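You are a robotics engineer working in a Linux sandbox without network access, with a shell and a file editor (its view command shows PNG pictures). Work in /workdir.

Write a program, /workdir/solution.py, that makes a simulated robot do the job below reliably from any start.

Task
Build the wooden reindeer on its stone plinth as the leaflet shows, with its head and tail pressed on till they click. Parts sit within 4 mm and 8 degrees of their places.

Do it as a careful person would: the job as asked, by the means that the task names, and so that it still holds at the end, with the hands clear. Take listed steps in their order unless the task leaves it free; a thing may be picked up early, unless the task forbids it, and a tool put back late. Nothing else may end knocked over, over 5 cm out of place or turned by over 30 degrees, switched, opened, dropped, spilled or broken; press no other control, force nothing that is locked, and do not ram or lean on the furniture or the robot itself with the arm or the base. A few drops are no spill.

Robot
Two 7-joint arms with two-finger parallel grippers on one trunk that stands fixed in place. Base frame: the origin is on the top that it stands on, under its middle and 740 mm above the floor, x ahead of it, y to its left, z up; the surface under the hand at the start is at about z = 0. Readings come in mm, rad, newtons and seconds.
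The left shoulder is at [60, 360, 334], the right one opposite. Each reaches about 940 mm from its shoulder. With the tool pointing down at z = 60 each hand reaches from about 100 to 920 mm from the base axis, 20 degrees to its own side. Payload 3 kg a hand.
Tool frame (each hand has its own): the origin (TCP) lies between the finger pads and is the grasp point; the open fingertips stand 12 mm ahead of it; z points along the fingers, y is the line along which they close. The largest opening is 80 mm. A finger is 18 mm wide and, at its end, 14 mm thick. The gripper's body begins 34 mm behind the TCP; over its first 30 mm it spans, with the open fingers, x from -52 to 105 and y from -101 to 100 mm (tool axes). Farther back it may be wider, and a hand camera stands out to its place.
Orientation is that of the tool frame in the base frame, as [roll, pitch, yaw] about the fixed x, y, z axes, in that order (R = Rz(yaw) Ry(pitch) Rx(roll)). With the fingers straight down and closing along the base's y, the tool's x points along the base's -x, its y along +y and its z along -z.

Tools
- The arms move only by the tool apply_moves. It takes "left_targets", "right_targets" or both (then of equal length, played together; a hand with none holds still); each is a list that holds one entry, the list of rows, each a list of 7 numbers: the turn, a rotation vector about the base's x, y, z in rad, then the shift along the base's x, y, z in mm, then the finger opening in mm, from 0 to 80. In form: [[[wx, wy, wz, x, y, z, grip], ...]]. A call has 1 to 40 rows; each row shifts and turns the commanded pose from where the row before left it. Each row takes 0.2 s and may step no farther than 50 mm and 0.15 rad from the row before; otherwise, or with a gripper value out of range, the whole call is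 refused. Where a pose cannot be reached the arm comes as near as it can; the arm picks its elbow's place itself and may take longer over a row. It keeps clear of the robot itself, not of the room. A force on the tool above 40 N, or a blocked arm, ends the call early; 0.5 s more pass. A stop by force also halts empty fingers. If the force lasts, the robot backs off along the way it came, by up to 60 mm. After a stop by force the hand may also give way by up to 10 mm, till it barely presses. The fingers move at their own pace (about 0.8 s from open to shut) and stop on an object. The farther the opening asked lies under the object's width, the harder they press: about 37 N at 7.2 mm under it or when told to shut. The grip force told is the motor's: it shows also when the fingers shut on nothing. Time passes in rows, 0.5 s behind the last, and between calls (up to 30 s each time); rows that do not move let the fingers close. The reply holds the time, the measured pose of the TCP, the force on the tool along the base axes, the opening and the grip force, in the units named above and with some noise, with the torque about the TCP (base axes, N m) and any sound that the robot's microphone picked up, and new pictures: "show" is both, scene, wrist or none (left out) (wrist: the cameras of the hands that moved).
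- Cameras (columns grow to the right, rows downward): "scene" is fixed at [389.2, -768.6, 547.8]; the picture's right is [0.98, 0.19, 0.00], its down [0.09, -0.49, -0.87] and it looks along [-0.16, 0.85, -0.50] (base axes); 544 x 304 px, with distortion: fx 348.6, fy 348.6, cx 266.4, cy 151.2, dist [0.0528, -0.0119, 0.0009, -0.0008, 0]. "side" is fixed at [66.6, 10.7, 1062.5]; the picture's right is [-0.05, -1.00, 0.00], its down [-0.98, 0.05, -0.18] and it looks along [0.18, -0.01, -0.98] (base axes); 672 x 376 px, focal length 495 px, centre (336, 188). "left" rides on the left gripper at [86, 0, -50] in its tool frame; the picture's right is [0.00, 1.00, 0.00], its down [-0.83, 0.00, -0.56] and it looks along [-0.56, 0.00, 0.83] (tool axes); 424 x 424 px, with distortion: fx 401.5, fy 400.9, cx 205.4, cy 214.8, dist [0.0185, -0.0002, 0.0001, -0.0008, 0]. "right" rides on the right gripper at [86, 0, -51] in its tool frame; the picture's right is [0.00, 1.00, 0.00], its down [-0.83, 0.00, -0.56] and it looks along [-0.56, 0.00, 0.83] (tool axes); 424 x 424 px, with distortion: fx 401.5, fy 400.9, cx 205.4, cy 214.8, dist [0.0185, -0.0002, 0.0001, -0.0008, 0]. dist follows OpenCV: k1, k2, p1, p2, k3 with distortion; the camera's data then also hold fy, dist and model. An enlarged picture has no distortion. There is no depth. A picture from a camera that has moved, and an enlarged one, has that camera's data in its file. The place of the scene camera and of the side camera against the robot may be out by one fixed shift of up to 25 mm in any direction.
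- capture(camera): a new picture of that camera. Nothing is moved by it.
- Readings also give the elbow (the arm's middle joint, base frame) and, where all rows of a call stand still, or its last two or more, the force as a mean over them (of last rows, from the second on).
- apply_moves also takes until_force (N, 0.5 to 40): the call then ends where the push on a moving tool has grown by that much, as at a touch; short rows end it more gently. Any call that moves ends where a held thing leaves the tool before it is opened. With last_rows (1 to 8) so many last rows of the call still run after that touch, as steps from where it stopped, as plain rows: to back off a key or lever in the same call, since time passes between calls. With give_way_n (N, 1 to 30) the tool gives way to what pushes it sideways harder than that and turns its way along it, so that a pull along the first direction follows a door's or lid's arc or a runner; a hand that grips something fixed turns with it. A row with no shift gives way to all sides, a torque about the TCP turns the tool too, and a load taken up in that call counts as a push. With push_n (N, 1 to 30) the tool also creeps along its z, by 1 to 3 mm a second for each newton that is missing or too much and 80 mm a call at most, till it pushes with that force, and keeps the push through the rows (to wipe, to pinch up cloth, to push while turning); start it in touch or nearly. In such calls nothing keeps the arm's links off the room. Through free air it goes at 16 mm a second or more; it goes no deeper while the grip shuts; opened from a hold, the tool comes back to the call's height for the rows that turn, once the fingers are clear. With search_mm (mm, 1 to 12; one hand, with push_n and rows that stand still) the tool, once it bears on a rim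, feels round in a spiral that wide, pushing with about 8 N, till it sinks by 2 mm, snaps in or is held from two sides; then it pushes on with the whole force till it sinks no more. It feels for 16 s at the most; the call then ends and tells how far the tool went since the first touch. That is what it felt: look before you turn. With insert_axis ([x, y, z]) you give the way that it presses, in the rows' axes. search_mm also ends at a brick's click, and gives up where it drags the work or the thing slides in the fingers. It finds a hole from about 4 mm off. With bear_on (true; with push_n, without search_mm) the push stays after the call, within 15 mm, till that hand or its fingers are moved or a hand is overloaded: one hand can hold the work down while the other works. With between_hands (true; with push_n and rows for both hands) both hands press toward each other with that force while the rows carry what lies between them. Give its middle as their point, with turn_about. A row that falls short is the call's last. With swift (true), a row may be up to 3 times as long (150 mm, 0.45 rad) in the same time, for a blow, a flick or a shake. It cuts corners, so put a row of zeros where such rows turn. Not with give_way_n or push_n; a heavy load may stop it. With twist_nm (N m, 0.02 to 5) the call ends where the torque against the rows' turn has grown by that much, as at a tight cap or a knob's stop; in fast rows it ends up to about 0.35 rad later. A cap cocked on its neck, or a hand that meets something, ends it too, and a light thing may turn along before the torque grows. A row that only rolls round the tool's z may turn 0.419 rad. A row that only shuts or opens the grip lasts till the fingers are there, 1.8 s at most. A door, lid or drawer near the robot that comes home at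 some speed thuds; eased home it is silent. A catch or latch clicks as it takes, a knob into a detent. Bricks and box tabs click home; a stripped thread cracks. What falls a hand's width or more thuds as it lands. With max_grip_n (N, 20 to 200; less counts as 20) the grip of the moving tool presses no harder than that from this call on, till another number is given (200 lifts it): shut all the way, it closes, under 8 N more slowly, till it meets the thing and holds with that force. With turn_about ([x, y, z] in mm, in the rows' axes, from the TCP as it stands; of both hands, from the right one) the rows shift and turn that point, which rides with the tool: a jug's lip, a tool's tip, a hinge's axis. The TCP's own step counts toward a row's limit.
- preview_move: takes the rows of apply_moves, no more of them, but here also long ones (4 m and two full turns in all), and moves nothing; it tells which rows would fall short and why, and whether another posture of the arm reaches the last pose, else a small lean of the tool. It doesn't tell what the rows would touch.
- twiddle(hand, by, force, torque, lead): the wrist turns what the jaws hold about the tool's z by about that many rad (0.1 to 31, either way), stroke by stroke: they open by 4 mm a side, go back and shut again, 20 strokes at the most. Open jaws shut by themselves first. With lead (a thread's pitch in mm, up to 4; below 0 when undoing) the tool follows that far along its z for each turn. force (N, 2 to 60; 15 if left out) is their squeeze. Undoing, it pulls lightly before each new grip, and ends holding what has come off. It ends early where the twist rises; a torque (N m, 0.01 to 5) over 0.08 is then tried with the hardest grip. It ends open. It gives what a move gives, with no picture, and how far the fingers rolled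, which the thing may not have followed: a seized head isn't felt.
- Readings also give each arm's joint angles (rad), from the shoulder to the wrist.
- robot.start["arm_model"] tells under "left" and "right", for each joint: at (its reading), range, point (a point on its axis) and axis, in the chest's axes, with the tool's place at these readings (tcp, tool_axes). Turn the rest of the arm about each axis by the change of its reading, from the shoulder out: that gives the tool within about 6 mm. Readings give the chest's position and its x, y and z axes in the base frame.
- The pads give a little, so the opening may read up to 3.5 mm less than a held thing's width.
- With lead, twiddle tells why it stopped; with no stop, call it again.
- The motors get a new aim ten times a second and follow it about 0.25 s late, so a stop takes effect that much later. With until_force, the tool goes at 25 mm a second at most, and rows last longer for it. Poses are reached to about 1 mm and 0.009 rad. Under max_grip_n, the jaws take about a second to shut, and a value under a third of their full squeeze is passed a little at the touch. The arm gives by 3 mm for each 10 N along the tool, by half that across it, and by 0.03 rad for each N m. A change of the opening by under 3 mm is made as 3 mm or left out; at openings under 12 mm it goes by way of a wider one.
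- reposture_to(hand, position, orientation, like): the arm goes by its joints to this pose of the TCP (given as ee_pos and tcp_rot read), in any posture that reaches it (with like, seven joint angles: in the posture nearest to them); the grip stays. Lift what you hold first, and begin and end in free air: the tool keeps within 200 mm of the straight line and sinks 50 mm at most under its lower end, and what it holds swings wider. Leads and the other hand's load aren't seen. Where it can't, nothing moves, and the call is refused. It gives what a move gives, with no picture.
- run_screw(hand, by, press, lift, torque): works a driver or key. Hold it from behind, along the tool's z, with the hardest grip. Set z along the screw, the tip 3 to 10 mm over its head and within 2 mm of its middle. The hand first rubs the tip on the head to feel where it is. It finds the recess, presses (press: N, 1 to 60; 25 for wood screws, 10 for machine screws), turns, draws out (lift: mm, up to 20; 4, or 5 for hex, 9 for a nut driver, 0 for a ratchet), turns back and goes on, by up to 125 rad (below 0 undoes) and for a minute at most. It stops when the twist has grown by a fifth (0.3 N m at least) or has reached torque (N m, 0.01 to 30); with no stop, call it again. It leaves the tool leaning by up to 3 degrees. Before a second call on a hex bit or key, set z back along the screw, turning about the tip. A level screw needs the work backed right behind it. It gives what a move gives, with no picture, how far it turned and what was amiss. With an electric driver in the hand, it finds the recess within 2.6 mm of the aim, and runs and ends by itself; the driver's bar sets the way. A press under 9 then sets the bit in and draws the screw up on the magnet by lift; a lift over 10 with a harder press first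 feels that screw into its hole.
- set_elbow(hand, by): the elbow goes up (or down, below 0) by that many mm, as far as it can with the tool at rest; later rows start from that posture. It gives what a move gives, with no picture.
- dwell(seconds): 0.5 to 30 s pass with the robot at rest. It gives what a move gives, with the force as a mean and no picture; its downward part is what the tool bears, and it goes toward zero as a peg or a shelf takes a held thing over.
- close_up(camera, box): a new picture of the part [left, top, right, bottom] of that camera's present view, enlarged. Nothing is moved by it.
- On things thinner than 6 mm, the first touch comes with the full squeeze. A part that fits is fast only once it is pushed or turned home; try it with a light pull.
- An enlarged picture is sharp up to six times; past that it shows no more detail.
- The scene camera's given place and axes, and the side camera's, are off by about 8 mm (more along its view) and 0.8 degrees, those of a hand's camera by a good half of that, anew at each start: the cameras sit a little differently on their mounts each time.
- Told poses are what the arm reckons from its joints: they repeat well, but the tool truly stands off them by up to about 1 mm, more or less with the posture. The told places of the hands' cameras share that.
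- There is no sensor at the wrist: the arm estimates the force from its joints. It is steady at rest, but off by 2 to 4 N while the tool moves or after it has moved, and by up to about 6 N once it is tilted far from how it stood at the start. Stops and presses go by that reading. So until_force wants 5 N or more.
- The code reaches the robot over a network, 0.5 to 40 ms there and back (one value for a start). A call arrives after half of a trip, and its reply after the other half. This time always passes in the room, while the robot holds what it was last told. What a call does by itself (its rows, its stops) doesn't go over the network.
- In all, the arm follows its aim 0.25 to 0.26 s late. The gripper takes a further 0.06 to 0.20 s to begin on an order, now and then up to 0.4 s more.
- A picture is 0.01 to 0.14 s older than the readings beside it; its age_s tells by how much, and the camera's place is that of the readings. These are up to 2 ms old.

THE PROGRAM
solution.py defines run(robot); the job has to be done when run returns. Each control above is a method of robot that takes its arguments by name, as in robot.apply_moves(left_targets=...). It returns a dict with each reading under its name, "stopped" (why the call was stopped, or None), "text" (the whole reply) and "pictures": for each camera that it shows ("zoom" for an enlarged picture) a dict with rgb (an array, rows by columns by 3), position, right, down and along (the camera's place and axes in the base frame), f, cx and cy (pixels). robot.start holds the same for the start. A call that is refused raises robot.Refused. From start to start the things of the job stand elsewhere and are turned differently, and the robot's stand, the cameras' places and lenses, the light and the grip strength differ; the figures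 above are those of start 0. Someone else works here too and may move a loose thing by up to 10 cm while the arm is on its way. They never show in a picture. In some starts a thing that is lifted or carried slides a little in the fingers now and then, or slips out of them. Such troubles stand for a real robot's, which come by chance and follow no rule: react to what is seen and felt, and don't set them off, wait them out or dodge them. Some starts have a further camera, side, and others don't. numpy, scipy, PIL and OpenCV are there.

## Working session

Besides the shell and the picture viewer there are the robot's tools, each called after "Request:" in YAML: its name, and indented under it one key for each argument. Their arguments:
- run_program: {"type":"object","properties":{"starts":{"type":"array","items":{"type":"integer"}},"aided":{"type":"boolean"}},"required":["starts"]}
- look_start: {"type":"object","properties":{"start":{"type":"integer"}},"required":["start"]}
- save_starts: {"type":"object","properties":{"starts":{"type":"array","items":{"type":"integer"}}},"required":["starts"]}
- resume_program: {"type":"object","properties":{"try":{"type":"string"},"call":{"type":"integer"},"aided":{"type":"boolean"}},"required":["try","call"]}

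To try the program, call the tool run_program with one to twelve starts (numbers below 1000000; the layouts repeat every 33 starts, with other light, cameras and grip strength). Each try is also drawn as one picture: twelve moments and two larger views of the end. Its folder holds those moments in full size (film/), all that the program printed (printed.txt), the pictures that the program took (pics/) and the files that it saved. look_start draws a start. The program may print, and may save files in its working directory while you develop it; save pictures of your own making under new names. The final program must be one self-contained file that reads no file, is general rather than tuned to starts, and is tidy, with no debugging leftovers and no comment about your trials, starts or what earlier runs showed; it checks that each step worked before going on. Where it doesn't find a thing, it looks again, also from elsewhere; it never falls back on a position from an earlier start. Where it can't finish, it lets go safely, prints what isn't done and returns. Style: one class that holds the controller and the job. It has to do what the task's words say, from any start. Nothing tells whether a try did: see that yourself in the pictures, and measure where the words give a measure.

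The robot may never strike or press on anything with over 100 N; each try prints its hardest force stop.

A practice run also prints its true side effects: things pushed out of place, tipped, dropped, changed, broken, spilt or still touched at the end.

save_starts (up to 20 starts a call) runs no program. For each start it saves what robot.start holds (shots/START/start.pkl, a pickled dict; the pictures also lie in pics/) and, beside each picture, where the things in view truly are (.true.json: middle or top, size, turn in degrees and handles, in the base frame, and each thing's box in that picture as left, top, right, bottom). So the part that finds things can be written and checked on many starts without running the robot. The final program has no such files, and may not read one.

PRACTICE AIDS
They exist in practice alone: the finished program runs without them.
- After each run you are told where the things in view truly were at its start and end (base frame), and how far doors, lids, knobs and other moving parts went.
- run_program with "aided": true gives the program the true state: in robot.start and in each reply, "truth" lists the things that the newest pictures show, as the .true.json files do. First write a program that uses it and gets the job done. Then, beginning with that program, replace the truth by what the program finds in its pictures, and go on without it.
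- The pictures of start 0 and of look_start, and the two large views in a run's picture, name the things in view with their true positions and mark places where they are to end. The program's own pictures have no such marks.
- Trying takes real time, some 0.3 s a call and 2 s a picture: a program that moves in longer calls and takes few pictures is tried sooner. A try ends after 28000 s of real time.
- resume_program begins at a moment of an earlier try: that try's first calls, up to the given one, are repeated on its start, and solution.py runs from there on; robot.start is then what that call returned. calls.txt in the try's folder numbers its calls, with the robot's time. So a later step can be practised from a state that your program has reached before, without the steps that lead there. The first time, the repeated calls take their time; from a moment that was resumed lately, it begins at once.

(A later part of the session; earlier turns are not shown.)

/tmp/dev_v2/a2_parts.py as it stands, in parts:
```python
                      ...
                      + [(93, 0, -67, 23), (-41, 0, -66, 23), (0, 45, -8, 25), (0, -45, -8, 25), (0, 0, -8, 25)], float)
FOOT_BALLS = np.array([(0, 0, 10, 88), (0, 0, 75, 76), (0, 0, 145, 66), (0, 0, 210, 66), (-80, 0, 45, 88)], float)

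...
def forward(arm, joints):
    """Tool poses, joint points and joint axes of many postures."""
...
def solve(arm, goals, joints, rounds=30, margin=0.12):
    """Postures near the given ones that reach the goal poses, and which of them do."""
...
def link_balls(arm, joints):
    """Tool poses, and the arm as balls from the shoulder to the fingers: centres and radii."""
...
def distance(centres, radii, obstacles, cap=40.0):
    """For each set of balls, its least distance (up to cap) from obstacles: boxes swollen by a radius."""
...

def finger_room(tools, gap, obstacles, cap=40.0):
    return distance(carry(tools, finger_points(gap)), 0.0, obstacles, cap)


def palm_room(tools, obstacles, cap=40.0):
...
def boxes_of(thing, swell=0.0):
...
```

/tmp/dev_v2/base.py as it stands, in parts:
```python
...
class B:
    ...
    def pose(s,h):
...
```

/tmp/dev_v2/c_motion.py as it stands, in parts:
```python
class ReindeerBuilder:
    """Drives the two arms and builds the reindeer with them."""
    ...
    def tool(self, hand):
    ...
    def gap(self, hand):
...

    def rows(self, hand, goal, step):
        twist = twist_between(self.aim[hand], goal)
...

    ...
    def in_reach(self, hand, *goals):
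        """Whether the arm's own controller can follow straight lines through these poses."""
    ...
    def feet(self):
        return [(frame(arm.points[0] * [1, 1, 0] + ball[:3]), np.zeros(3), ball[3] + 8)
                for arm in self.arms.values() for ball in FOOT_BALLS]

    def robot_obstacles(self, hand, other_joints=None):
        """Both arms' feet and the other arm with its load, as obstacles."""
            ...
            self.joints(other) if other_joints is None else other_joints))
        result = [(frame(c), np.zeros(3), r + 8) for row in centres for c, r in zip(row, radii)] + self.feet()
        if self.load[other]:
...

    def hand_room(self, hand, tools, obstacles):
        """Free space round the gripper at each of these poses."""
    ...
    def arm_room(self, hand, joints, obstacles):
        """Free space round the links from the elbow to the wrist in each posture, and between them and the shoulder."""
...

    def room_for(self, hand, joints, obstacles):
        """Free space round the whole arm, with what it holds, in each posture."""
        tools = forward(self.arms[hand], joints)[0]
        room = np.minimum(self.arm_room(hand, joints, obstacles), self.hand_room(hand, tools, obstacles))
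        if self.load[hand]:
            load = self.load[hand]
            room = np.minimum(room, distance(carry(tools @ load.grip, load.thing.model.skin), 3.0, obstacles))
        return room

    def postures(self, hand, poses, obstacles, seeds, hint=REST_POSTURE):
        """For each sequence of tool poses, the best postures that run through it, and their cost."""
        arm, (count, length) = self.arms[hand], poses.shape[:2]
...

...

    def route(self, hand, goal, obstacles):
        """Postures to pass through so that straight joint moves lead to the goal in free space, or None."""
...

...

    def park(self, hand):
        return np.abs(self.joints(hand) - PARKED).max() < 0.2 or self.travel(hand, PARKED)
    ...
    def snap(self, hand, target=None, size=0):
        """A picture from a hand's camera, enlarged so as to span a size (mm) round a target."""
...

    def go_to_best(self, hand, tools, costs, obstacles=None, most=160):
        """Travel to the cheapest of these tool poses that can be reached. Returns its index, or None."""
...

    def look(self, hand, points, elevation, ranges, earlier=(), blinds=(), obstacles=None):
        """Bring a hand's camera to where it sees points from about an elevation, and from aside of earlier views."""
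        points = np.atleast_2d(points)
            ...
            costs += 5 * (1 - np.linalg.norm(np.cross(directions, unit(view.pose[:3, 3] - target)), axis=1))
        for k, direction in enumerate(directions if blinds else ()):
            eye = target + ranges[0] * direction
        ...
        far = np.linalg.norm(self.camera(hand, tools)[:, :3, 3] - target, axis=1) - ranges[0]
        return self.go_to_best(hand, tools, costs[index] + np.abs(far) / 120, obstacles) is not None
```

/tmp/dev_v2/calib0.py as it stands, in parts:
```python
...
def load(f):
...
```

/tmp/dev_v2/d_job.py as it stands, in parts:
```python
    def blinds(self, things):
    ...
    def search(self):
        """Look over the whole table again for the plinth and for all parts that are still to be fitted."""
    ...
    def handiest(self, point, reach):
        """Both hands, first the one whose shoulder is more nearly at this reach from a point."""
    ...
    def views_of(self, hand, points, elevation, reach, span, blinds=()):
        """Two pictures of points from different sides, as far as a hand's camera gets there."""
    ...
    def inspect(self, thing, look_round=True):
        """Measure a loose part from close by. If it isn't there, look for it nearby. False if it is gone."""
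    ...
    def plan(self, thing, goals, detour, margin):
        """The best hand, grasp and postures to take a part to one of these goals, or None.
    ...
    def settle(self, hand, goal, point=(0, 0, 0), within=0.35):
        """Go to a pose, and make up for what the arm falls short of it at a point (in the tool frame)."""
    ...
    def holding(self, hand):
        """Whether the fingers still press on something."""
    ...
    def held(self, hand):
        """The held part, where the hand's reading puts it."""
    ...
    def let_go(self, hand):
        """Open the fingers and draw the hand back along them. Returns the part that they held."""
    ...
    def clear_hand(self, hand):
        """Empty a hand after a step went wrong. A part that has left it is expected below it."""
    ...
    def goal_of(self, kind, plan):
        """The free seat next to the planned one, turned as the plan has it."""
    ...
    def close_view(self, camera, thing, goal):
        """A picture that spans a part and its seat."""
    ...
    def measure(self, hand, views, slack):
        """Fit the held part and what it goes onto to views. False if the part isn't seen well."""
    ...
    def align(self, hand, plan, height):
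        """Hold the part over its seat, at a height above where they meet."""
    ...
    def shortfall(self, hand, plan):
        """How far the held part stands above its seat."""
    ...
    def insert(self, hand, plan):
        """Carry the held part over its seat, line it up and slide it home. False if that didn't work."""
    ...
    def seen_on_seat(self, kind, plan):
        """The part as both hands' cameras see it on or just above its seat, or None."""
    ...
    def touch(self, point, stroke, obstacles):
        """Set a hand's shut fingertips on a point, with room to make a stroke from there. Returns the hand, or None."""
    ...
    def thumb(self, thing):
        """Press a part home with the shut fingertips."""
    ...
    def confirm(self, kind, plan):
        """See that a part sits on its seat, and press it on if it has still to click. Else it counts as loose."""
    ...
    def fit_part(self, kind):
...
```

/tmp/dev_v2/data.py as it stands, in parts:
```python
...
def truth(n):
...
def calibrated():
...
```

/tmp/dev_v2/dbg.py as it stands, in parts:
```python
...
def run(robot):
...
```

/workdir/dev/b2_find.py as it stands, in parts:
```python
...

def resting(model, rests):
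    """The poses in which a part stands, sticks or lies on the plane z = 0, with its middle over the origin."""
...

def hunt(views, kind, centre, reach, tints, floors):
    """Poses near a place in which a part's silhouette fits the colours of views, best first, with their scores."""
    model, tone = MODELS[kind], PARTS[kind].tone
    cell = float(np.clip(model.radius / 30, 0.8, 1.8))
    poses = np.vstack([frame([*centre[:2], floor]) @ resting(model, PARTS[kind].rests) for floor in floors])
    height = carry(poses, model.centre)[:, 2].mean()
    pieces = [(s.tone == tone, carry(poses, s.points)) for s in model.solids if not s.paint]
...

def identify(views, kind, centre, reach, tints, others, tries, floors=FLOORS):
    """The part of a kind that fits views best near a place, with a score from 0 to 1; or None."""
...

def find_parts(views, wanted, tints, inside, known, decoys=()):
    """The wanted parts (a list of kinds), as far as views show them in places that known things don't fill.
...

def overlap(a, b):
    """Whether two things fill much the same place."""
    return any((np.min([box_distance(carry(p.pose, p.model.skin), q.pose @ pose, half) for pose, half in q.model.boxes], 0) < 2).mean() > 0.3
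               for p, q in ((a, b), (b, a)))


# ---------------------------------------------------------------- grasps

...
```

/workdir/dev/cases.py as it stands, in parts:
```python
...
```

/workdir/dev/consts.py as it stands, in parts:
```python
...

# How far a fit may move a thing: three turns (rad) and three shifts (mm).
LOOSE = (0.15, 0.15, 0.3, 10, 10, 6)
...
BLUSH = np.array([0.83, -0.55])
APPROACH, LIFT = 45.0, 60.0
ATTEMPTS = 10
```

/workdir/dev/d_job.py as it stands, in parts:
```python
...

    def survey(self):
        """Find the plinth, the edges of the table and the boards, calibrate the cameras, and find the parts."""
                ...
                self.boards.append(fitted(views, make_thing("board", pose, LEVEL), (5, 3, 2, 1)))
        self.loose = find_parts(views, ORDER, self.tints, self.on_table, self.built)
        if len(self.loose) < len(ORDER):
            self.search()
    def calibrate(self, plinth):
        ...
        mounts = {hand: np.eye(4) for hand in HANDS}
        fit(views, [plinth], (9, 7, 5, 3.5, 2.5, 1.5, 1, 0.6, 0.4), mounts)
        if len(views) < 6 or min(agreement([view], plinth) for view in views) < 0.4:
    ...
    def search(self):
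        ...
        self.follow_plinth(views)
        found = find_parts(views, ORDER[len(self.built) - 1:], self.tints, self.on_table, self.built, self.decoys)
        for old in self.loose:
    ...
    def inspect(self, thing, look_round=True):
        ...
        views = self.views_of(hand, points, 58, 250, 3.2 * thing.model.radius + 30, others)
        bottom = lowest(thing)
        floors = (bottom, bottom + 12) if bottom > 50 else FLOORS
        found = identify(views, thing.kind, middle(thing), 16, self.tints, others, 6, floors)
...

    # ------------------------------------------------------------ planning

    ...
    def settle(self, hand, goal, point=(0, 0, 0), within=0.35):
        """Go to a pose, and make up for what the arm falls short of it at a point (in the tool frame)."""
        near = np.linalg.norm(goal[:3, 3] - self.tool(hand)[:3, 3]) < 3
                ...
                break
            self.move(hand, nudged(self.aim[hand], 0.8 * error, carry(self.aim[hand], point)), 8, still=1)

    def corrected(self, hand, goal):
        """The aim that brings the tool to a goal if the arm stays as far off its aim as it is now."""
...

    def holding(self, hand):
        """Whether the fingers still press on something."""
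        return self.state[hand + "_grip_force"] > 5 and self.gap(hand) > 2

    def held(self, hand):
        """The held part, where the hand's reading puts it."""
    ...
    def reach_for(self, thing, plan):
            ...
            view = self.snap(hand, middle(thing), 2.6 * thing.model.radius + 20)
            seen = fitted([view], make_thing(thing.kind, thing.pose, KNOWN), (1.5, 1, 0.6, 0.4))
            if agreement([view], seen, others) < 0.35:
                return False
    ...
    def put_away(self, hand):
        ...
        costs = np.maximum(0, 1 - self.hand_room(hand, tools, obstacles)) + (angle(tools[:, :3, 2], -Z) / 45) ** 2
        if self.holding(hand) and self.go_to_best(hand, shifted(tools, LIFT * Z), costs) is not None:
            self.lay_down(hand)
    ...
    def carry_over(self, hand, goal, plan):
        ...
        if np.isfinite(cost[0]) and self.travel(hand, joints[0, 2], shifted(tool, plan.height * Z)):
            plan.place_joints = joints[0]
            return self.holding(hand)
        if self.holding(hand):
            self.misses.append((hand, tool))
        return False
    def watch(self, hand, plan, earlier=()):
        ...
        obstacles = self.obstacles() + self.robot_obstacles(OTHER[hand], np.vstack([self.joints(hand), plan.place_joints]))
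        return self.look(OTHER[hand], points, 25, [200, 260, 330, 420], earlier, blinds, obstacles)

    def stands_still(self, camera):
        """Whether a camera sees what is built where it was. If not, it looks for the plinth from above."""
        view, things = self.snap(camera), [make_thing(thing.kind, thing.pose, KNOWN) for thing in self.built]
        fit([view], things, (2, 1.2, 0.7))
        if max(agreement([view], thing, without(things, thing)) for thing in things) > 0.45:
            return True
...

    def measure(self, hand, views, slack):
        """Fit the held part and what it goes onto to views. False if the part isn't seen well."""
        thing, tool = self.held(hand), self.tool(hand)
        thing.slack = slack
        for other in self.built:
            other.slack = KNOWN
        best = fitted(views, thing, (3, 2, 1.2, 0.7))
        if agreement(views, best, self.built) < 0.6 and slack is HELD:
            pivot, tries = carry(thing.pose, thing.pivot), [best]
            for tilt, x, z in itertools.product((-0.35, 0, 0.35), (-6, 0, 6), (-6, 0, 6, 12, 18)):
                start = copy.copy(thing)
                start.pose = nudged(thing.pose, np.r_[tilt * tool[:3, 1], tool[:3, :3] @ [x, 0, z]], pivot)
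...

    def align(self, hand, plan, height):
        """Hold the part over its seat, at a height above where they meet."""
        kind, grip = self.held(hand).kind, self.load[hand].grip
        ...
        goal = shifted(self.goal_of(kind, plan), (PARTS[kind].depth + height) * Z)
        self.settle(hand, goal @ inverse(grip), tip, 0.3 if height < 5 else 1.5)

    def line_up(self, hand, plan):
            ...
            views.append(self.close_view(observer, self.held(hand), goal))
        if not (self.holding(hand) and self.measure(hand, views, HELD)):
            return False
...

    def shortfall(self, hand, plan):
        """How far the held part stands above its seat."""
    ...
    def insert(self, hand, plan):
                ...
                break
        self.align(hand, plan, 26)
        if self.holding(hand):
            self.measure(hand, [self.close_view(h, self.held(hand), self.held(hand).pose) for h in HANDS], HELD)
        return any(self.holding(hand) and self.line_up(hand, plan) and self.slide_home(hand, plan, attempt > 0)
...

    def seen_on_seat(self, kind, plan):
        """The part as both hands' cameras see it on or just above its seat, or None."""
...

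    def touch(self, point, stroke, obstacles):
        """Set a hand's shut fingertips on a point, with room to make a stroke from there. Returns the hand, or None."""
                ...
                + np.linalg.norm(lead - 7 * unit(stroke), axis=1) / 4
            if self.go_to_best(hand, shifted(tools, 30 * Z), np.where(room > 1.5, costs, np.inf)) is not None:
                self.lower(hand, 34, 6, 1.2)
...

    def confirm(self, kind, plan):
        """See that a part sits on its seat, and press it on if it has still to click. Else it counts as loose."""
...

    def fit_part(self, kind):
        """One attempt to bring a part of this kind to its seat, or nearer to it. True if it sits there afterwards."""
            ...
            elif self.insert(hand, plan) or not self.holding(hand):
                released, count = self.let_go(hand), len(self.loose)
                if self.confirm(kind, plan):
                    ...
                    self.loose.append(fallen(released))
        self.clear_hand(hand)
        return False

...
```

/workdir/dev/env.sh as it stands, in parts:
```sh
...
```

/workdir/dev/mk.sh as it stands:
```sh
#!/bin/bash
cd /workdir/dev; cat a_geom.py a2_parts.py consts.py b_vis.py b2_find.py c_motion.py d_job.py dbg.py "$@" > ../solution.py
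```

```bash
cd /workdir && . dev/env.sh && cat > /tmp/t4.py <<'E'
from cases import *
for c in cases('inspect',sys.argv[1]):
    t0=time.time(); t=c.thing
    r=identify(c.views,t.kind,middle(t),16,c.tints,c.others,6)
    print(c.run[-2:],c.call,t.kind,c.result,len(c.views),'None' if r is None else '%.2f %.2f'%(r.score,r.match),'' if r is None else '%s tilt %.0f'%(middle(r).round(),angle(r.pose[:3,2],Z)),'%.0fs'%(time.time()-t0))
E
(python3 /tmp/t4.py '*67'; python3 /tmp/t4.py '*68') > /tmp/o1 & (python3 /tmp/t4.py '*69'; python3 /tmp/t4.py '*77') > /tmp/o2; wait; paste /tmp/o1 /tmp/o2 | sed 's/  */ /g' | awk -F'\t' '{printf "%-66s| %s\n",$1,$2}'
```

```text
67 48 leg True 2 0.75 0.73 [267. 212. 54.] tilt 0 0s              | 69 49 leg True 2 0.84 0.87 [147. 242. 10.] tilt 89 0s
67 109 leg True 2 0.76 0.74 [253. 280. 54.] tilt 0 0s             | 69 84 leg True 2 0.82 0.81 [191. -19. 11.] tilt 89 0s
67 159 body True 2 0.80 0.81 [381. 320. 61.] tilt 0 1s            | 69 84 leg True 2 0.82 0.83 [190. -19. 11.] tilt 89 0s
67 216 collar True 2 0.84 0.85 [ 310. -153. 17.] tilt 90 0s       | 69 145 leg True 2 0.75 0.71 [265. 144. 54.] tilt 0 0s
67 272 head True 2 0.75 0.74 [ 268. -303. 33.] tilt 0 1s          | 69 203 body True 2 0.82 0.85 [423. 259. 62.] tilt 0 1s
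67 326 antler True 2 0.66 0.68 [ 380. -233. 44.] tilt 3 0s        | 69 203 body True 2 None 0s
67 369 antler True 2 0.61 0.64 [ 370. -291. 44.] tilt 3 0s        | 69 256 collar True 2 0.83 0.84 [ 225. -180. 7.] tilt 1 0s
67 435 tail True 2 0.69 0.65 [ 341. -358. 27.] tilt 2 0s          | 69 303 head True 2 0.76 0.73 [ 254. -355. 34.] tilt 1 1s
68 48 leg True 2 0.80 0.83 [134. 163. 10.] tilt 89 0s             | 69 362 antler True 2 0.63 0.66 [ 349. -264. 45.] tilt 3 0s
68 71 leg True 2 0.82 0.82 [189. 12. 10.] tilt 89 0s              | 69 362 antler True 2 0.67 0.68 [ 348. -265. 45.] tilt 3 0s
68 116 leg True 2 0.75 0.73 [261. 187. 54.] tilt 0 0s             | 69 409 antler True 2 0.59 0.62 [ 352. -324. 44.] tilt 3 0s
68 161 body True 2 0.78 0.83 [321. 305. 61.] tilt 0 1s            | 69 491 antler False 2 0.30 0.32 [181. -80. 21.] tilt 104 0s
68 208 collar True 2 0.84 0.88 [ 141. -233. 16.] tilt 50 0s       | 69 491 antler False 2 0.30 0.28 [180. -87. 10.] tilt 91 0s
68 222 collar True 2 0.85 0.88 [ 141. -233. 16.] tilt 50 0s       | 69 522 antler False 2 0.32 0.35 [179. -79. 19.] tilt 90 0s
68 235 collar True 2 0.85 0.88 [ 141. -233. 16.] tilt 50 0s       | 69 522 antler False 2 None 0s
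68 261 collar True 2 0.85 0.87 [190. 12. 16.] tilt 90 0s          | 69 547 antler False 2 0.21 0.16 [ 18. 555. 2.] tilt 86 0s
68 329 head True 2 0.75 0.72 [ 201. -317. 33.] tilt 1 1s          | 69 576 antler False 2 0.13 0.08 [ -49. -431. 1.] tilt 94 0s
68 341 head True 2 0.76 0.73 [ 201. -317. 33.] tilt 1 1s          | 69 602 antler False 2 None 0s
68 409 antler False 2 None 0s                                     | 69 649 antler False 2 0.32 0.35 [178. -82. 18.] tilt 99 0s
68 431 antler True 2 0.63 0.65 [ 304. -235. 44.] tilt 3 0s        | 69 687 antler False 2 0.34 0.37 [344. -76. 23.] tilt 86 0s
68 475 antler True 2 0.66 0.68 [ 301. -295. 44.] tilt 3 0s        | 69 687 antler False 2 0.31 0.32 [180. -86. 12.] tilt 99 0s
68 518 tail True 2 0.86 0.85 [ 339. -489. 9.] tilt 93 0s          | 77 48 leg True 2 0.82 0.86 [114. 217. 10.] tilt 89 0s
68 545 tail True 2 0.83 0.81 [ 238. -339. 27.] tilt 93 0s         | 77 73 leg True 2 0.80 0.84 [ 590. -425. 9.] tilt 89 0s
68 545 tail True 2 None 0s                                        | 77 100 leg False 2 0.70 0.78 [ 537. -534. 9.] tilt 89 0s
                                                                  | 77 100 leg False 2 None 0s
                                                                  | 77 131 leg True 2 0.68 0.76 [ 537. -534. 9.] tilt 89 0s
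                                                                  | 77 131 leg True 2 0.69 0.77 [ 537. -534. 9.] tilt 89 0s
                                                                  | 77 154 leg True 2 0.81 0.85 [ 590. -427. 9.] tilt 89 0s
                                                                  | 77 205 leg True 2 0.76 0.74 [257. 282. 54.] tilt 1 0s
                                                                  | 77 259 body True 2 0.73 0.82 [377. 354. 60.] tilt 1 1s
                                                                  | 77 308 collar True 2 0.82 0.84 [ 153. -173. 5.] tilt 1 0s
                                                                  | 77 360 collar False 2 None 0s
```

```bash
cd /workdir && for r in 69 68; do sed -n 2,10p runs/013_start$r/trace.txt; done; grep -v "travel: F" runs/013_start68/trace.txt | sed -n '/^409/,/^431/p;/^518/,/^545/p' | cut -c1-200; grep '^203' runs/013_start69/trace.txt | cut -c1-200; python3 - <<'E'
import sys; sys.path.insert(0,'/workdir/dev')
from data import *
for n in (69,68): print([(t['kind'],np.round(t['centre']).astype(int).tolist()) for t in truth(n).values()])
E
```

```text
44 survey: [384.3 -73.5  22.9] yaw 177.5 tilt 0.1
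      tail [ 441. -193.   12.] tilt 92 sc 0.77
      leg [146. 242.   8.] tilt 87 sc 0.75
      head [ 254. -355.   35.] tilt 0 sc 0.64
      antler [ 349. -264.   47.] tilt 3 sc 0.63
      leg [266. 144.  55.] tilt 0 sc 0.63
      collar [ 226. -181.    7.] tilt 26 sc 0.60
      antler [ 352. -323.   46.] tilt 3 sc 0.59
      body [414. 175.  20.] tilt 174 sc 0.46 (21s)
44 survey: [371.4 -29.   22. ] yaw 53.4 tilt 0.1
      tail [ 341. -490.    5.] tilt 89 sc 0.74
      leg [132. 164.  12.] tilt 88 sc 0.73
      body [322. 306.  59.] tilt 0 sc 0.70
      head [ 202. -319.   33.] tilt 2 sc 0.59
      collar [ 142. -234.   17.] tilt 50 sc 0.59
      leg [261. 187.  54.] tilt 0 sc 0.59
      antler [109. 555.  49.] tilt 15 sc 0.55
      antler [ 306. -236.   43.] tilt 2 sc 0.54 (22s)
409 inspect: False left antler mid [109.  555.1  49.1] [126.  562.6  22.9] yaw 91.0 tilt 15.3 agree [0.04 0.08 0.04 0.18] (3s)
427 search: [372.  -29.5  22.2] yaw 53.8 tilt 0.2
      tail [ 341. -490.    9.] tilt 88 sc 0.87
      antler [ 302. -297.   44.] tilt 3 sc 0.64
      antler [ 305. -237.   43.] tilt 3 sc 0.62 (10s)
427 fit_part: antler FALSE (13s)
431 inspect: True right antler mid [ 304.2 -235.    43.4] [ 285.  -234.3   17.6] yaw -92.5 tilt 2.9 agree [0.67 0.55] 
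518 inspect: True right tail mid [ 339.2 -488.4    8.4] [ 331.6 -486.1    8.8] yaw 110.5 tilt 93.1 agree [0.59 0.65] 
518 best_plan: right cost 4.5 w 17 hold [-6.7  0.  18.2] slant 48 45 goal [399.4  10.9 132.6] yaw -125.5 tilt 0.6 q [-0.25  0.53 -0.13  2.35 -0.01  1.11 -0.09] [ 0.58  0.62  0.32  1.68 -0.21  1.65 -3.
528 pick: True gap 14.4 force [ 1.5  0.  -1.9] shift [-0.15  0.73  0.87] agree [0.76] 
     STOP 529 reposture_to stopped (right hand): the held thing left the tool; the commanded pose is now the measured one
     NOTE 529 [('stopped (right hand)', 'the held thing left the tool; the commanded pose is now the measured one')]
529 carry_over: FAILED 
533 seen_on_seat: NONE 
533 fit_part: tail FALSE (5s)
545 inspect: True right tail mid [ 237.6 -339.2   26.2] [ 232.5 -345.4   26.6] yaw -96.4 tilt 93.3 agree [0.63 0.62] 
203 inspect: True left body mid [422.9 258.5  61.4] [422.9 258.7  19.9] yaw -28.0 tilt 0.2 agree [0.55 0.59] 
203 inspect: True left body mid [422.9 258.5  61.4] [422.9 258.7  19.9] yaw -28.0 tilt 0.2 agree [0.66 0.45 0.8  0.74 0.55 0.59] (5s)
203 best_plan: right cost 0.7 w 42 hold [-3.  0. 25.] slant 0 0 goal [383.5 -73.7  93. ] yaw 177.7 tilt 0.0 q [ 0.92  0.91  0.16  1.46 -0.17  0.79 -1.52] [ 0.45  0.1   0.26  2.62 -0.06  0.43  0.8 ] 
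[('plinth', [384, -73, 11]), ('leg', [265, 144, 53]), ('leg', [146, 243, 8]), ('body', [412, 178, 60]), ('collar', [225, -180, 6]), ('antler', [349, -263, 44]), ('antler', [352, -323, 44]), ('head', [254, -354, 34]), ('tail', [441, -193, 8]), ('board', [339, -349, 13]), ('board', [350, 230, 9])]
[('plinth', [371, -29, 11]), ('leg', [261, 187, 53]), ('leg', [133, 164, 8]), ('body', [322, 305, 60]), ('collar', [141, -233, 17]), ('antler', [304, -235, 44]), ('antler', [301, -295, 44]), ('head', [201, -317, 34]), ('tail', [339, -489, 8]), ('board', [286, -319, 13])]
```

```bash
cd /workdir && . dev/env.sh && cat > /tmp/t5.py <<'E'
from data import *
D=[];dev=[];T=[]
for r in ('013_start67','013_start68','013_start69','013_start77'):
    log=pickle.load(open(f'runs/{r}/log.pkl','rb')); b=ReindeerBuilder(Record(start=log[0][2])); st=log[0][2]; prev={}
    from collections import Counter; print(r,Counter(c[0] for c in log),open(f'runs/{r}/trace.txt').read().split('\n')[-1])
    for i,(n,k,rep) in enumerate(log[1:],1):
        if n=='reposture_to' and isinstance(rep,dict):
            h=k['hand']; q0=np.array(st[h+'_joint angles']); q1=np.array(rep[h+'_joint angles']); like=np.array(k['like'])
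            if not rep['stopped']:
                p0=prev.get(h) if prev.get('i')==i-1 else None; p0=q0 if p0 is None else p0
                s=np.linspace(0,1,11)[:,None]
                a=link_balls(b.arms[h],p0+s*(like-p0))[1]; c=link_balls(b.arms[h],q0+s*(q1-q0))[1]
                e=np.linalg.norm(a-c,axis=2)
                D.append([abs(q1-like).max(),abs(like-q0).max(),e[:,-10:].max(),e[:,5:-10].max(),rep['time_s']-st['time_s']])
                if e[:,-10:].max()>22: print(i,h,(q1-like).round(2),like.round(2),np.round(D[-1],1))
            else: print('STOP',i,rep['stopped'][:70])
            prev={h:like,'i':i}
        if isinstance(rep,dict) and 'left_ee_pos' in rep: st=rep
D=np.array(D); print(len(D)); print(np.percentile(D,[50,75,90,97,100],axis=0))
E
python3 /tmp/t5.py
```

```text
013_start67 Counter({'apply_moves': 213, 'close_up': 134, 'reposture_to': 125, 'preview_move': 8, 'start': 1}) real 806 cpu 100
013_start68 Counter({'apply_moves': 211, 'reposture_to': 200, 'close_up': 166, 'preview_move': 14, 'start': 1}) real 1138 cpu 183
STOP 529 stopped (right hand): the held thing left the tool; the commanded pose
013_start69 Counter({'reposture_to': 274, 'close_up': 233, 'apply_moves': 191, 'preview_move': 8, 'start': 1}) real 1275 cpu 235
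STOP 668 stopped (right hand): the force on the tool passed its limit at 93 N (
STOP 669 stopped (right hand): the force on the tool passed its limit at 55 N (
670 right [ 0.09 -0.01 -0.09 -0.    0.01  0.   -0.01] [0.41 0.07 0.82 2.47 0.   1.15 1.01] [  0.1   1.4 260.2 160.1   3.3]
013_start77 Counter({'reposture_to': 217, 'close_up': 181, 'apply_moves': 117, 'preview_move': 7, 'start': 1}) real 891 cpu 250
STOP 84 stopped (right hand): the held thing left the tool; the commanded pose
811
[[  0.01   0.72   1.1    1.84   2.2 ]
 [  0.03   1.2    1.48   2.65   3.  ]
 [  0.07   1.76   1.89   4.     3.9 ]
 [  0.12   2.11   2.87   5.38   9.87]
 [  0.36   2.48 260.22 160.11  27.2 ]]
```

```bash
cd /workdir && . dev/env.sh && python3 - <<'E'
def edit(p,*pairs):
    s=open(p).read()
    for a,b in pairs:
        if isinstance(a,tuple):
            i=s.index(a[0]); j=s.index(a[1],i); s=s[:i]+b+s[j:]
        else:
            assert s.count(a)==1,(p,a,s.count(a)); s=s.replace(a,b)
    open(p,'w').write(s)
import inspect; open('/workdir/dev/ed.py','w').write('''def edit(p,*pairs):
    p='/workdir/dev/'+p; s=open(p).read()
    for a,b in pairs:
        if isinstance(a,tuple):
            assert s.count(a[0])==1,(p,a,s.count(a[0])); i=s.index(a[0]); j=s.index(a[1],i) if a[1] else len(s); s=s[:i]+b+s[j:]
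        else:
            assert s.count(a)==1,(p,a,s.count(a)); s=s.replace(a,b)
    open(p,'w').write(s)
''')
E
python3 - <<'E'
from ed import edit
edit('a2_parts.py',("FOOT_BALLS = np.array([(0, 0, 10, 88), (0, 0, 75, 76), (0, 0, 145, 66), (0, 0, 210, 66), (-80, 0, 45, 88)], float)",
 "FOOT_BALLS = np.array([(0, 0, 10, 96), (0, 0, 80, 104), (0, 0, 145, 96), (0, 0, 210, 92), (-80, 0, 60, 112)], float)"))
edit('consts.py',("APPROACH, LIFT = 45.0, 60.0","APPROACH, LIFT, ABOVE_PARTS = 45.0, 60.0, 112.0"),
("# How far a fit may move","""# Any way up, for a part that has fallen and leans on something.
TUMBLED = [(down, 0, ROUND) for down in itertools.product(range(-2, 3), repeat=3) if np.abs(down).max() == 2]

# How far a fit may move"""))
edit('b2_find.py',
("def hunt(views, kind, centre, reach, tints, floors):","def hunt(views, kind, centre, reach, tints, rests):"),
("for floor in floors])\n","for floor in FLOORS])\n"),
("resting(model, PARTS[kind].rests)","resting(model, rests)"),
("def identify(views, kind, centre, reach, tints, others, tries, floors=FLOORS):","def identify(views, kind, centre, reach, tints, others, tries, rests=None):"),
("hunt(views, kind, centre, reach, tints, floors):\n        if len","hunt(views, kind, centre, reach, tints, rests or PARTS[kind].rests):\n        if len"),
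(("def find_parts(","def overlap("),""),
(("def overlap(","# ----"),'''def overlap(a, b):
    """Whether two things fill much the same place; a thing that only lies on the plinth doesn't."""
    skin = -2 if "plinth" in (a.kind, b.kind) else 2
    return any((distance(carry(p.pose, p.model.skin)[:, None], 0.0, boxes_of(q)) < skin).mean() > 0.3 for p, q in ((a, b), (b, a)))


'''))
edit('c_motion.py',
("ball[3] + 8)\n","ball[3])\n"),
("np.zeros(3), r + 8) for row","np.zeros(3), r + 20) for row"),
(("    def room_for(","    def postures("),'''    def room_for(self, hand, joints, obstacles):
        """For each posture: the free space round the whole arm with what it holds, and how high its lowest point is."""
        tools, centres, radii = link_balls(self.arms[hand], joints)
        room = np.minimum(self.arm_room(hand, joints, obstacles), self.hand_room(hand, tools, obstacles))
        height = (centres[..., 2] - radii).min(1)
        if self.load[hand]:
            points = carry(tools @ self.load[hand].grip, self.load[hand].thing.model.skin)
            room, height = np.minimum(room, distance(points, 3.0, obstacles)), np.minimum(height, points[..., 2].min(1))
        return np.c_[room, height]

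'''),
(("    def route(","    def park("),'''    def passable(self, hand, ends, obstacles, wanted):
        """A test of straight joint moves: do they keep the wanted room and height, or what the ends allow near those?"""
        need = np.maximum(self.room_for(hand, ends, obstacles) - [1.5, 4], -10)

        def free(a, b):
            result = np.ones(len(a), bool)
            for spacing in (0.5, 0.06):
                index = np.flatnonzero(result)
                if len(index):
                    counts = np.ceil(np.abs(b - a)[index].max(1) / spacing).astype(int) + 1
                    owner = np.repeat(index, counts)
                    share = np.concatenate([np.linspace(0, 1, n + 1)[1:] for n in counts])
                    joints = a[owner] + share[:, None] * (b - a)[owner]
                    away = np.maximum(0, np.abs(joints[:, None] - ends).max(2) - 0.1)
                    least = np.minimum(wanted, (need + away[..., None] * [25, 200]).min(1))
                    result[owner[(self.room_for(hand, joints, obstacles) < least).any(1)]] = False
            return result
        return free

    def route(self, hand, goal, obstacles, wanted, rounds):
        """Postures that lead to the goal by straight joint moves, found by growing paths from both ends; or None."""
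        arm, ends = self.arms[hand], np.array([self.joints(hand), goal])
        free, tools = self.passable(hand, ends, obstacles, wanted), forward(arm, ends)[0]
        trees = [[[end]] for end in ends]
        for spread in np.linspace(0.15, 0.9, rounds):
            first, last = (np.array([path[-1] for path in tree]) for tree in trees)
            behind, ahead = (np.array([path_length(path) for path in tree]) for tree in trees)
            gaps = np.linalg.norm(first[:, None] - last, axis=2)
            order = np.argsort(behind[:, None] + 1.5 * gaps + ahead, axis=None)[:1000]
            order = order[np.sort(self.random.permutation(len(order))[:200])]
            for i, j in (np.unravel_index(order[k:k + 40], gaps.shape) for k in range(0, len(order), 40)):
                for k in np.flatnonzero(free(first[i], last[j])):
                    return shortcut(np.array(trees[0][i[k]] + trees[1][j[k]][::-1]), free)
            lifts = self.random.normal(size=(2, 20, 3)) * 200 * spread + [0, 0, 110]
            raised = solve(arm, (frame(lifts) @ tools[:, None]).reshape(-1, 4, 4), np.repeat(ends, 20, 0))[0]
            mixed = self.random.dirichlet([0.6] * 3, 50) @ np.vstack([ends, PARKED]) + self.random.normal(size=(50, 7)) * spread
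            vias = np.clip(np.vstack([raised, mixed]), arm.low + 0.2, arm.high - 0.2)
            for tree, nodes in zip(trees, (first, last)):
                near = np.tile(np.linalg.norm(vias[:, None] - nodes, axis=2).argmin(1), 2)
                steps = np.vstack([vias, 0.35 * vias + 0.65 * nodes[near[:len(vias)]]])
                tree += [tree[near[k]] + [steps[k]] for k in np.flatnonzero(free(nodes[near], steps))]
        return None

    def reposture(self, hand, joints, pose=None):
        """Go straight to a posture; pose is the tool's exact goal. False if it doesn't get there."""
        pose = forward(self.arms[hand], joints[None])[0][0] if pose is None else pose
        try:
            self.state = self.robot.reposture_to(hand=hand, position=pose[:3, 3].tolist(), like=joints.tolist(),
                                                 orientation=Rotation.from_matrix(pose[:3, :3]).as_euler("xyz").tolist())
        except self.robot.Refused:
            return False
        arrived = not self.state["stopped"] and np.linalg.norm(twist_between(pose, self.tool(hand))[3:]) < 4
        self.aim[hand] = pose if arrived else self.tool(hand)
        return arrived

    def travel(self, hand, joints, pose=None):
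        """Go through free space to a posture, if possible above all loose parts. False if it can't."""
        obstacles = self.obstacles() + self.robot_obstacles(hand)
        path = self.route(hand, joints, obstacles, (22, ABOVE_PARTS), 4) or self.route(hand, joints, obstacles, (14, 0), 7)
        if path is None:
            return False
        stops = [stop for a, b in zip(path, path[1:])
                 for stop in np.linspace(a, b, int((np.abs(b - a) / [1, 1, 1, 1, 1.3, 1.3, 2.5]).max()) + 2)[1:]]
        for before, stop in zip(path[:1] + stops, stops):
            if not self.reposture(hand, stop, pose if stop is stops[-1] else None):
                if self.state["stopped"] and "left the tool" not in self.state["stopped"]:
                    self.reposture(hand, before)
                    raise InterruptedError(f"the {hand} arm met something on its way")
                return False
        return True

'''),
(("    def go_to_best(","    def look("),'''    def go_to_best(self, hand, tools, costs, obstacles=None):
        """Travel to the cheapest of these tool poses that can be reached. False if none can."""
        obstacles, loaded = obstacles or self.obstacles() + self.robot_obstacles(hand), self.holding(hand)
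        room = self.hand_room(hand, tools, obstacles)
        costs = np.where(room > 14, costs + (1 - room / 40), np.inf)
        order, tries = np.argsort(costs)[:min(np.isfinite(costs).sum(), 800)], 0
        for chunk in (order[k:k + 160] for k in range(0, len(order), 160)):
            joints, cost = self.postures(hand, tools[chunk, None], obstacles, seeds=5)
            cost += costs[chunk] + 0.3 * np.abs(joints[:, 0] - self.joints(hand)).max(1)
            for k in np.argsort(cost)[:min(3, np.isfinite(cost).sum())]:
                if self.travel(hand, joints[k, 0], tools[chunk[k]]):
                    return True
                tries += 1
                if tries == 6 or loaded != self.holding(hand):
                    return False
        return False

'''),
("earlier=(), blinds=(), obstacles=None):\n        \"\"\"Bring a hand's camera to where it sees points from about an elevation, and from aside of earlier views.\"\"\"",
 "earlier=(), blinds=(), obstacles=None, axis=None):\n        \"\"\"Bring a hand's camera to where it sees points from about an elevation.\n\n        It looks past the blinds, from aside of earlier views and, if an axis is given, partly along that.\n        \"\"\""),
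("        for k, direction in enumerate(directions if blinds else ()):","        if axis is not None:\n            costs += 6 * np.maximum(0, 0.65 - np.abs(directions @ axis))\n        for k, direction in enumerate(directions if blinds else ()):"),
("np.abs(far) / 120, obstacles) is not None","np.abs(far) / 120, obstacles)"),
('''    def rows(self''','''    def holding(self, hand):
        """Whether the fingers press on something."""
        return self.state[hand + "_grip_force"] > 5 and self.gap(hand) > 2

    def rows(self'''))
edit('a2_parts.py',("\n\n\ndef finger_room",'''

def path_length(path):
    return np.linalg.norm(np.diff(path, axis=0), axis=1).sum()


def shortcut(path, free):
    """A path without the stops that free straight moves can skip."""
    kept = [0]
    while kept[-1] < len(path) - 1:
        ahead = path[kept[-1] + 1:]
        kept.append(kept[-1] + 1 + max(np.flatnonzero(free(np.broadcast_to(path[kept[-1]], ahead.shape), ahead)), default=0))
    return list(path[kept])


def finger_room'''))
edit('d_job.py',
(("    def holding(","    def held("),""),
("self.go_to_best(hand, shifted(tools, LIFT * Z), costs) is not None","self.go_to_best(hand, shifted(tools, LIFT * Z), costs)"),
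("np.where(room > 1.5, costs, np.inf)) is not None:","np.where(room > 1.5, costs, np.inf)):"),
("    def survey(self):",'''    def doubt(self, thing):
        """How much less a find counts for lying along a wall's foot, or where a closer look has found nothing."""
        x, y, _ = middle(thing)
        return 0.15 * (x > self.bounds.far - 20 or y > self.bounds.left - 20) + 0.08 * sum(
            decoy.kind == thing.kind and np.linalg.norm(middle(decoy) - middle(thing)) < 25 for decoy in self.decoys)

    def find_parts(self, views, wanted, known):
        """The wanted parts (a list of kinds), as far as views show them in places that known things don't fill."""
        found = []
        for tone in sorted({PARTS[kind].tone for kind in wanted}):
            for place in spots(views, tone, self.tints, self.on_table):
                found += filter(None, [identify(views, kind, place, 26, self.tints, known, 3)
                                       for kind in sorted(set(wanted)) if PARTS[kind].tone == tone])
        wanted, parts = list(wanted), []
        for thing in found:
            thing.score -= self.doubt(thing)
        for thing in sorted(found, key=lambda thing: -thing.score):
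            if thing.kind in wanted and thing.score > 0.25 and not any(overlap(thing, other) for other in [*parts, *known]):
                wanted.remove(thing.kind)
                parts.append(thing)
        return sorted(parts, key=lambda thing: -thing.pose[2, 2])

    def survey(self):'''),
('''        self.loose = find_parts(views, ORDER, self.tints, self.on_table, self.built)
        if len(self.loose) < len(ORDER):''','''        self.loose = self.find_parts(views, ORDER, self.built)
        if sum(thing.score > 0.48 for thing in self.loose) < len(ORDER):'''),
("0.6, 0.4), mounts)","0.6, 0.4), mounts=mounts)"),
("find_parts(views, ORDER[len(self.built) - 1:], self.tints, self.on_table, self.built, self.decoys)","self.find_parts(views, ORDER[len(self.built) - 1:], self.built)"),
(("        bottom = lowest(thing)\n","    # ------------------------------------------------------------ planning"),'''        for rests, tries in ((None, 6), (TUMBLED, 24)) if len(views) == 2 else ():
            found = identify(views, thing.kind, middle(thing), 18, self.tints, others, tries, rests)
            if found and found.score > 0.52 and not any(overlap(found, other) for other in others):
                thing.pose = fitted(views, make_thing(thing.kind, found.pose), (1.5, 1, 0.6, 0.4)).pose
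                return True
        if look_round:
            for found in self.find_parts(self.views_of(hand, points, 76, 400, 600, others), [thing.kind], others):
                thing.pose = found.pose
                return self.inspect(thing, False)
        return False

    def locate(self, kind):
        """The last listed loose part of this kind, freshly measured; or None after a new search of the table."""
        for thing in [thing for thing in self.loose if thing.kind == kind][-1:]:
            if self.inspect(thing):
                return thing
            self.loose = without(self.loose, thing)
            self.decoys.append(thing)
        self.search()
        return None

'''),
('''        """Go to a pose, and make up for what the arm falls short of it at a point (in the tool frame)."""''','''        """Go to a pose, and make up for what the arm falls short of it at a point (in the tool frame). False if it stays off."""'''),
('''carry(self.aim[hand], point)), 8, still=1)
''','''carry(self.aim[hand], point)), 8, still=1)
        return np.linalg.norm(twist_between(self.tool(hand), goal, point)[3:5]) < within + 1
'''),
('''make_thing(thing.kind, thing.pose, KNOWN), (1.5, 1, 0.6, 0.4))
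            if agreement([view], seen, others) < 0.35:''','''make_thing(thing.kind, thing.pose, KNOWN), (2.5, 1.5, 1, 0.6, 0.4), others=others)
            if seen.match < 0.42:'''),
('''            plan.place_joints = joints[0]
            return self.holding(hand)
''','''            plan.place_joints = joints[0]
            if self.holding(hand) and self.in_reach(hand, tool):
                return True
'''),
("[200, 260, 330, 420], earlier, blinds, obstacles)","[200, 260, 330, 420], earlier, blinds, obstacles, self.tool(hand)[:3, 1])"),
('''        view, things = self.snap(camera), [make_thing(thing.kind, thing.pose, KNOWN) for thing in self.built]
        fit([view], things, (2, 1.2, 0.7))
''','''        view, things = self.snap(camera), [copy.copy(thing) for thing in self.built]
        fit([view], [], (3, 2, 1.2, 0.7), things)
'''),
("without(things, thing)) for thing in things) > 0.45","without(things, thing)) for thing in things) > 0.55"),
(("    def measure(","    def align("),'''    def measure(self, hand, views, slack):
        """Fit the held part and what it goes onto to views. Returns how well the part matches, or 0 if too badly."""
        thing = self.held(hand)
        thing.slack = slack
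        best = best_fit(views, [moved(thing, slip) for slip in (SLIPS if slack is HELD else SLIPS[:1])], self.built)
        if best.match < 0.53:
            return 0
        self.built, self.load[hand].grip = best.joined, inverse(self.tool(hand)) @ best.pose
        return best.match

'''),
('''height above where they meet."""''','''height above where they meet. False if the arm doesn't get there."""'''),
("        self.settle(hand, goal @ inverse(grip), tip, 0.3 if height < 5 else 1.5)","        return self.settle(hand, goal @ inverse(grip), tip, 0.3 if height < 5 else 1.5) and self.holding(hand)"),
(("        if not (self.holding(hand) and self.measure(hand, views, HELD)):","    def shortfall("),'''        match = self.holding(hand) and self.measure(hand, views, HELD)
        if not (match and self.align(hand, plan, 2)):
            return False
        views = [self.close_view(h, self.held(hand), goal) for h in HANDS]
        return self.measure(hand, views, FIRM) > match - 0.14 and self.align(hand, plan, 1.2)

'''),
('''        self.align(hand, plan, 26)
        if self.holding(hand):
''','''        if self.align(hand, plan, 26):
'''),
(("    def seen_on_seat(","    def touch("),'''    def seen_on_seat(self, kind, seat):
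        """The part as the cameras see it on or just above a seat, from where they are or else from elsewhere; or None."""
        starts = [make_thing(kind, shifted(seat, height * Z), SEATED) for height in np.arange(0, PARTS[kind].depth + 3, 3)]
        best = best_fit([self.close_view(hand, starts[0], shifted(seat, 10 * Z)) for hand in HANDS], starts, self.built)
        if best.match < 0.55:
            self.loose.append(starts[0])
            hand = self.handiest(seat[:3, 3], 400)[0]
            self.park(OTHER[hand])
            points = carry(seat, MODELS[kind].corners[::4])
            views = self.views_of(hand, points, 35, 250, 2 * MODELS[kind].radius + 70, self.built)
            best = best_fit(views, starts, self.built)
            self.loose.pop()
        if best.match < 0.5:
            return None
        self.built = best.joined
        return make_thing(kind, best.pose)

'''),
(("    def confirm(","    def fit_part("),'''    def confirm(self, released, plan):
        """See that a part that has left the hand sits on its seat, and press it on if it has still to click.

        False if it doesn't sit there; it is then listed as loose.
        """
        kind, part = released.kind, PARTS[released.kind]
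        seat = self.goal_of(kind, plan) @ inverse(plan.twin)
        thing = self.seen_on_seat(kind, seat) if np.linalg.norm((released.pose - seat)[:2, 3]) < 40 else None
        if thing is None:
            self.loose.append(fallen(released))
            return False
        error = twist_between(self.goal_of(kind, plan) @ inverse(plan.twin), thing.pose)
        turned_by = np.degrees(np.linalg.norm(error[:2] if len(part.twins) > 2 else error[:3]))
        if turned_by < 7 and np.linalg.norm(error[3:5]) < 3:
            for _ in range(2 * part.clicks):
                if not self.clicked:
                    self.thumb(thing)
                    thing.pose, error[5] = shifted(thing.pose, -error[5] * Z), 0
            if error[5] < 3:
                self.built.append(thing)
                return True
        self.loose.append(thing)
        return False

'''),
(("                released, count =","        self.clear_hand(hand)\n        return False"),'''                return self.confirm(self.let_go(hand), plan)
'''),
)
E
./dev/mk.sh; cat > /tmp/t6.py <<'E'
from data import *
import time
k=int(sys.argv[1])
for idx,(n,vs,th,tints,plinth,boards,room) in enumerate(calibrated()):
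    if idx%2!=k: continue
    b=ReindeerBuilder(Record(start=pickle.load(open(f'/workdir/shots/{n%33}/start.pkl','rb')))); b.tints=tints; b.bounds=room
    t0=time.time(); ov=vs[:8] if len(vs)>8 else vs
    for v in ov: v.blinds=v.blinds+b.blinds([make_thing('sheet',room.sheet)])
    ps=b.find_parts(ov,ORDER,[plinth]); s=''
    for p in sorted(ps,key=lambda p:ORDER.index(p.kind)):
        d=min([np.linalg.norm(middle(p)-t['centre']) for t in th if t['kind']==p.kind],default=-1)
        s+=' %s %.2f%s'%(p.kind[:2],p.score,'(%.0f!)'%d if d>8 else '')
    print(n,len(vs),len(ps),s,'%.0fs'%(time.time()-t0),flush=True)
E
python3 /tmp/t6.py 0 > /tmp/o1 & python3 /tmp/t6.py 1 > /tmp/o2; wait; cat /tmp/o1 /tmp/o2
```

```text
34 8 8  le 0.63 le 0.66 bo 0.74 co 0.62(11!) he 0.76 an 0.64 an 0.65 ta 0.79 21s
36 8 8  le 0.63 le 0.73 bo 0.69 co 0.74 he 0.78 an 0.68 an 0.70 ta 0.86 17s
38 8 8  le 0.70 le 0.79 bo 0.79 co 0.74 he 0.78 an 0.70 an 0.68 ta 0.87 19s
43 8 8  le 0.71 le 0.80 bo 0.75 co 0.75 he 0.75 an 0.67 an 0.67 ta 0.87 18s
48 8 8  le 0.72 le 0.80 bo 0.79 co 0.72 he 0.76 an 0.68 an 0.67 ta 0.86 18s
52 8 8  le 0.64 le 0.61 bo 0.80 co 0.71 he 0.71 an 0.71 an 0.67 ta 0.85 16s
10 8 8  le 0.64 le 0.74 bo 0.64 co 0.70(10!) he 0.71 an 0.64 an 0.62 ta 0.84 20s
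24 8 8  le 0.68 le 0.75 bo 0.62(45!) co 0.74 he 0.74 an 0.68 an 0.67 ta 0.86 17s
28 8 8  le 0.62 le 0.68 bo 0.78 co 0.70 he 0.75 an 0.65 an 0.67 ta 0.86 17s
31 8 8  le 0.65 le 0.73 bo 0.77 co 0.70 he 0.73 an 0.70 an 0.67 ta 0.86 21s
35 8 8  le 0.67 le 0.76 bo 0.79 co 0.70 he 0.74 an 0.62 an 0.67 ta 0.84 18s
37 8 8  le 0.53 le 0.67 bo 0.68 co 0.76 he 0.77 an 0.71 an 0.72 ta 0.86 19s
41 8 8  le 0.62 le 0.62 bo 0.74 co 0.76 he 0.75 an 0.62 an 0.67 ta 0.87 17s
46 8 8  le 0.72 le 0.71 bo 0.83 co 0.74 he 0.75 an 0.63 an 0.70 ta 0.78 20s
51 8 8  le 0.70 le 0.76 bo 0.77 co 0.70 he 0.71 an 0.66 an 0.67 ta 0.85 19s
53 8 8  le 0.70 le 0.72 bo 0.82 co 0.82(12!) he 0.77 an 0.70 an 0.67 ta 0.86 19s
12 8 8  le 0.57 le 0.80 bo 0.71 co 0.49 he 0.77(11!) an 0.60 an 0.59 ta 0.73 18s
26 8 8  le 0.64 le 0.62 bo 0.69 co 0.76(8!) he 0.75 an 0.65 an 0.67 ta 0.86 23s
30 8 8  le 0.69 le 0.66 bo 0.78 co 0.72 he 0.72 an 0.66 an 0.67 ta 0.83 19s
7 8 8  le 0.71 le 0.69 bo 0.79 co 0.75 he 0.74 an 0.64 an 0.67 ta 0.87 19s
```

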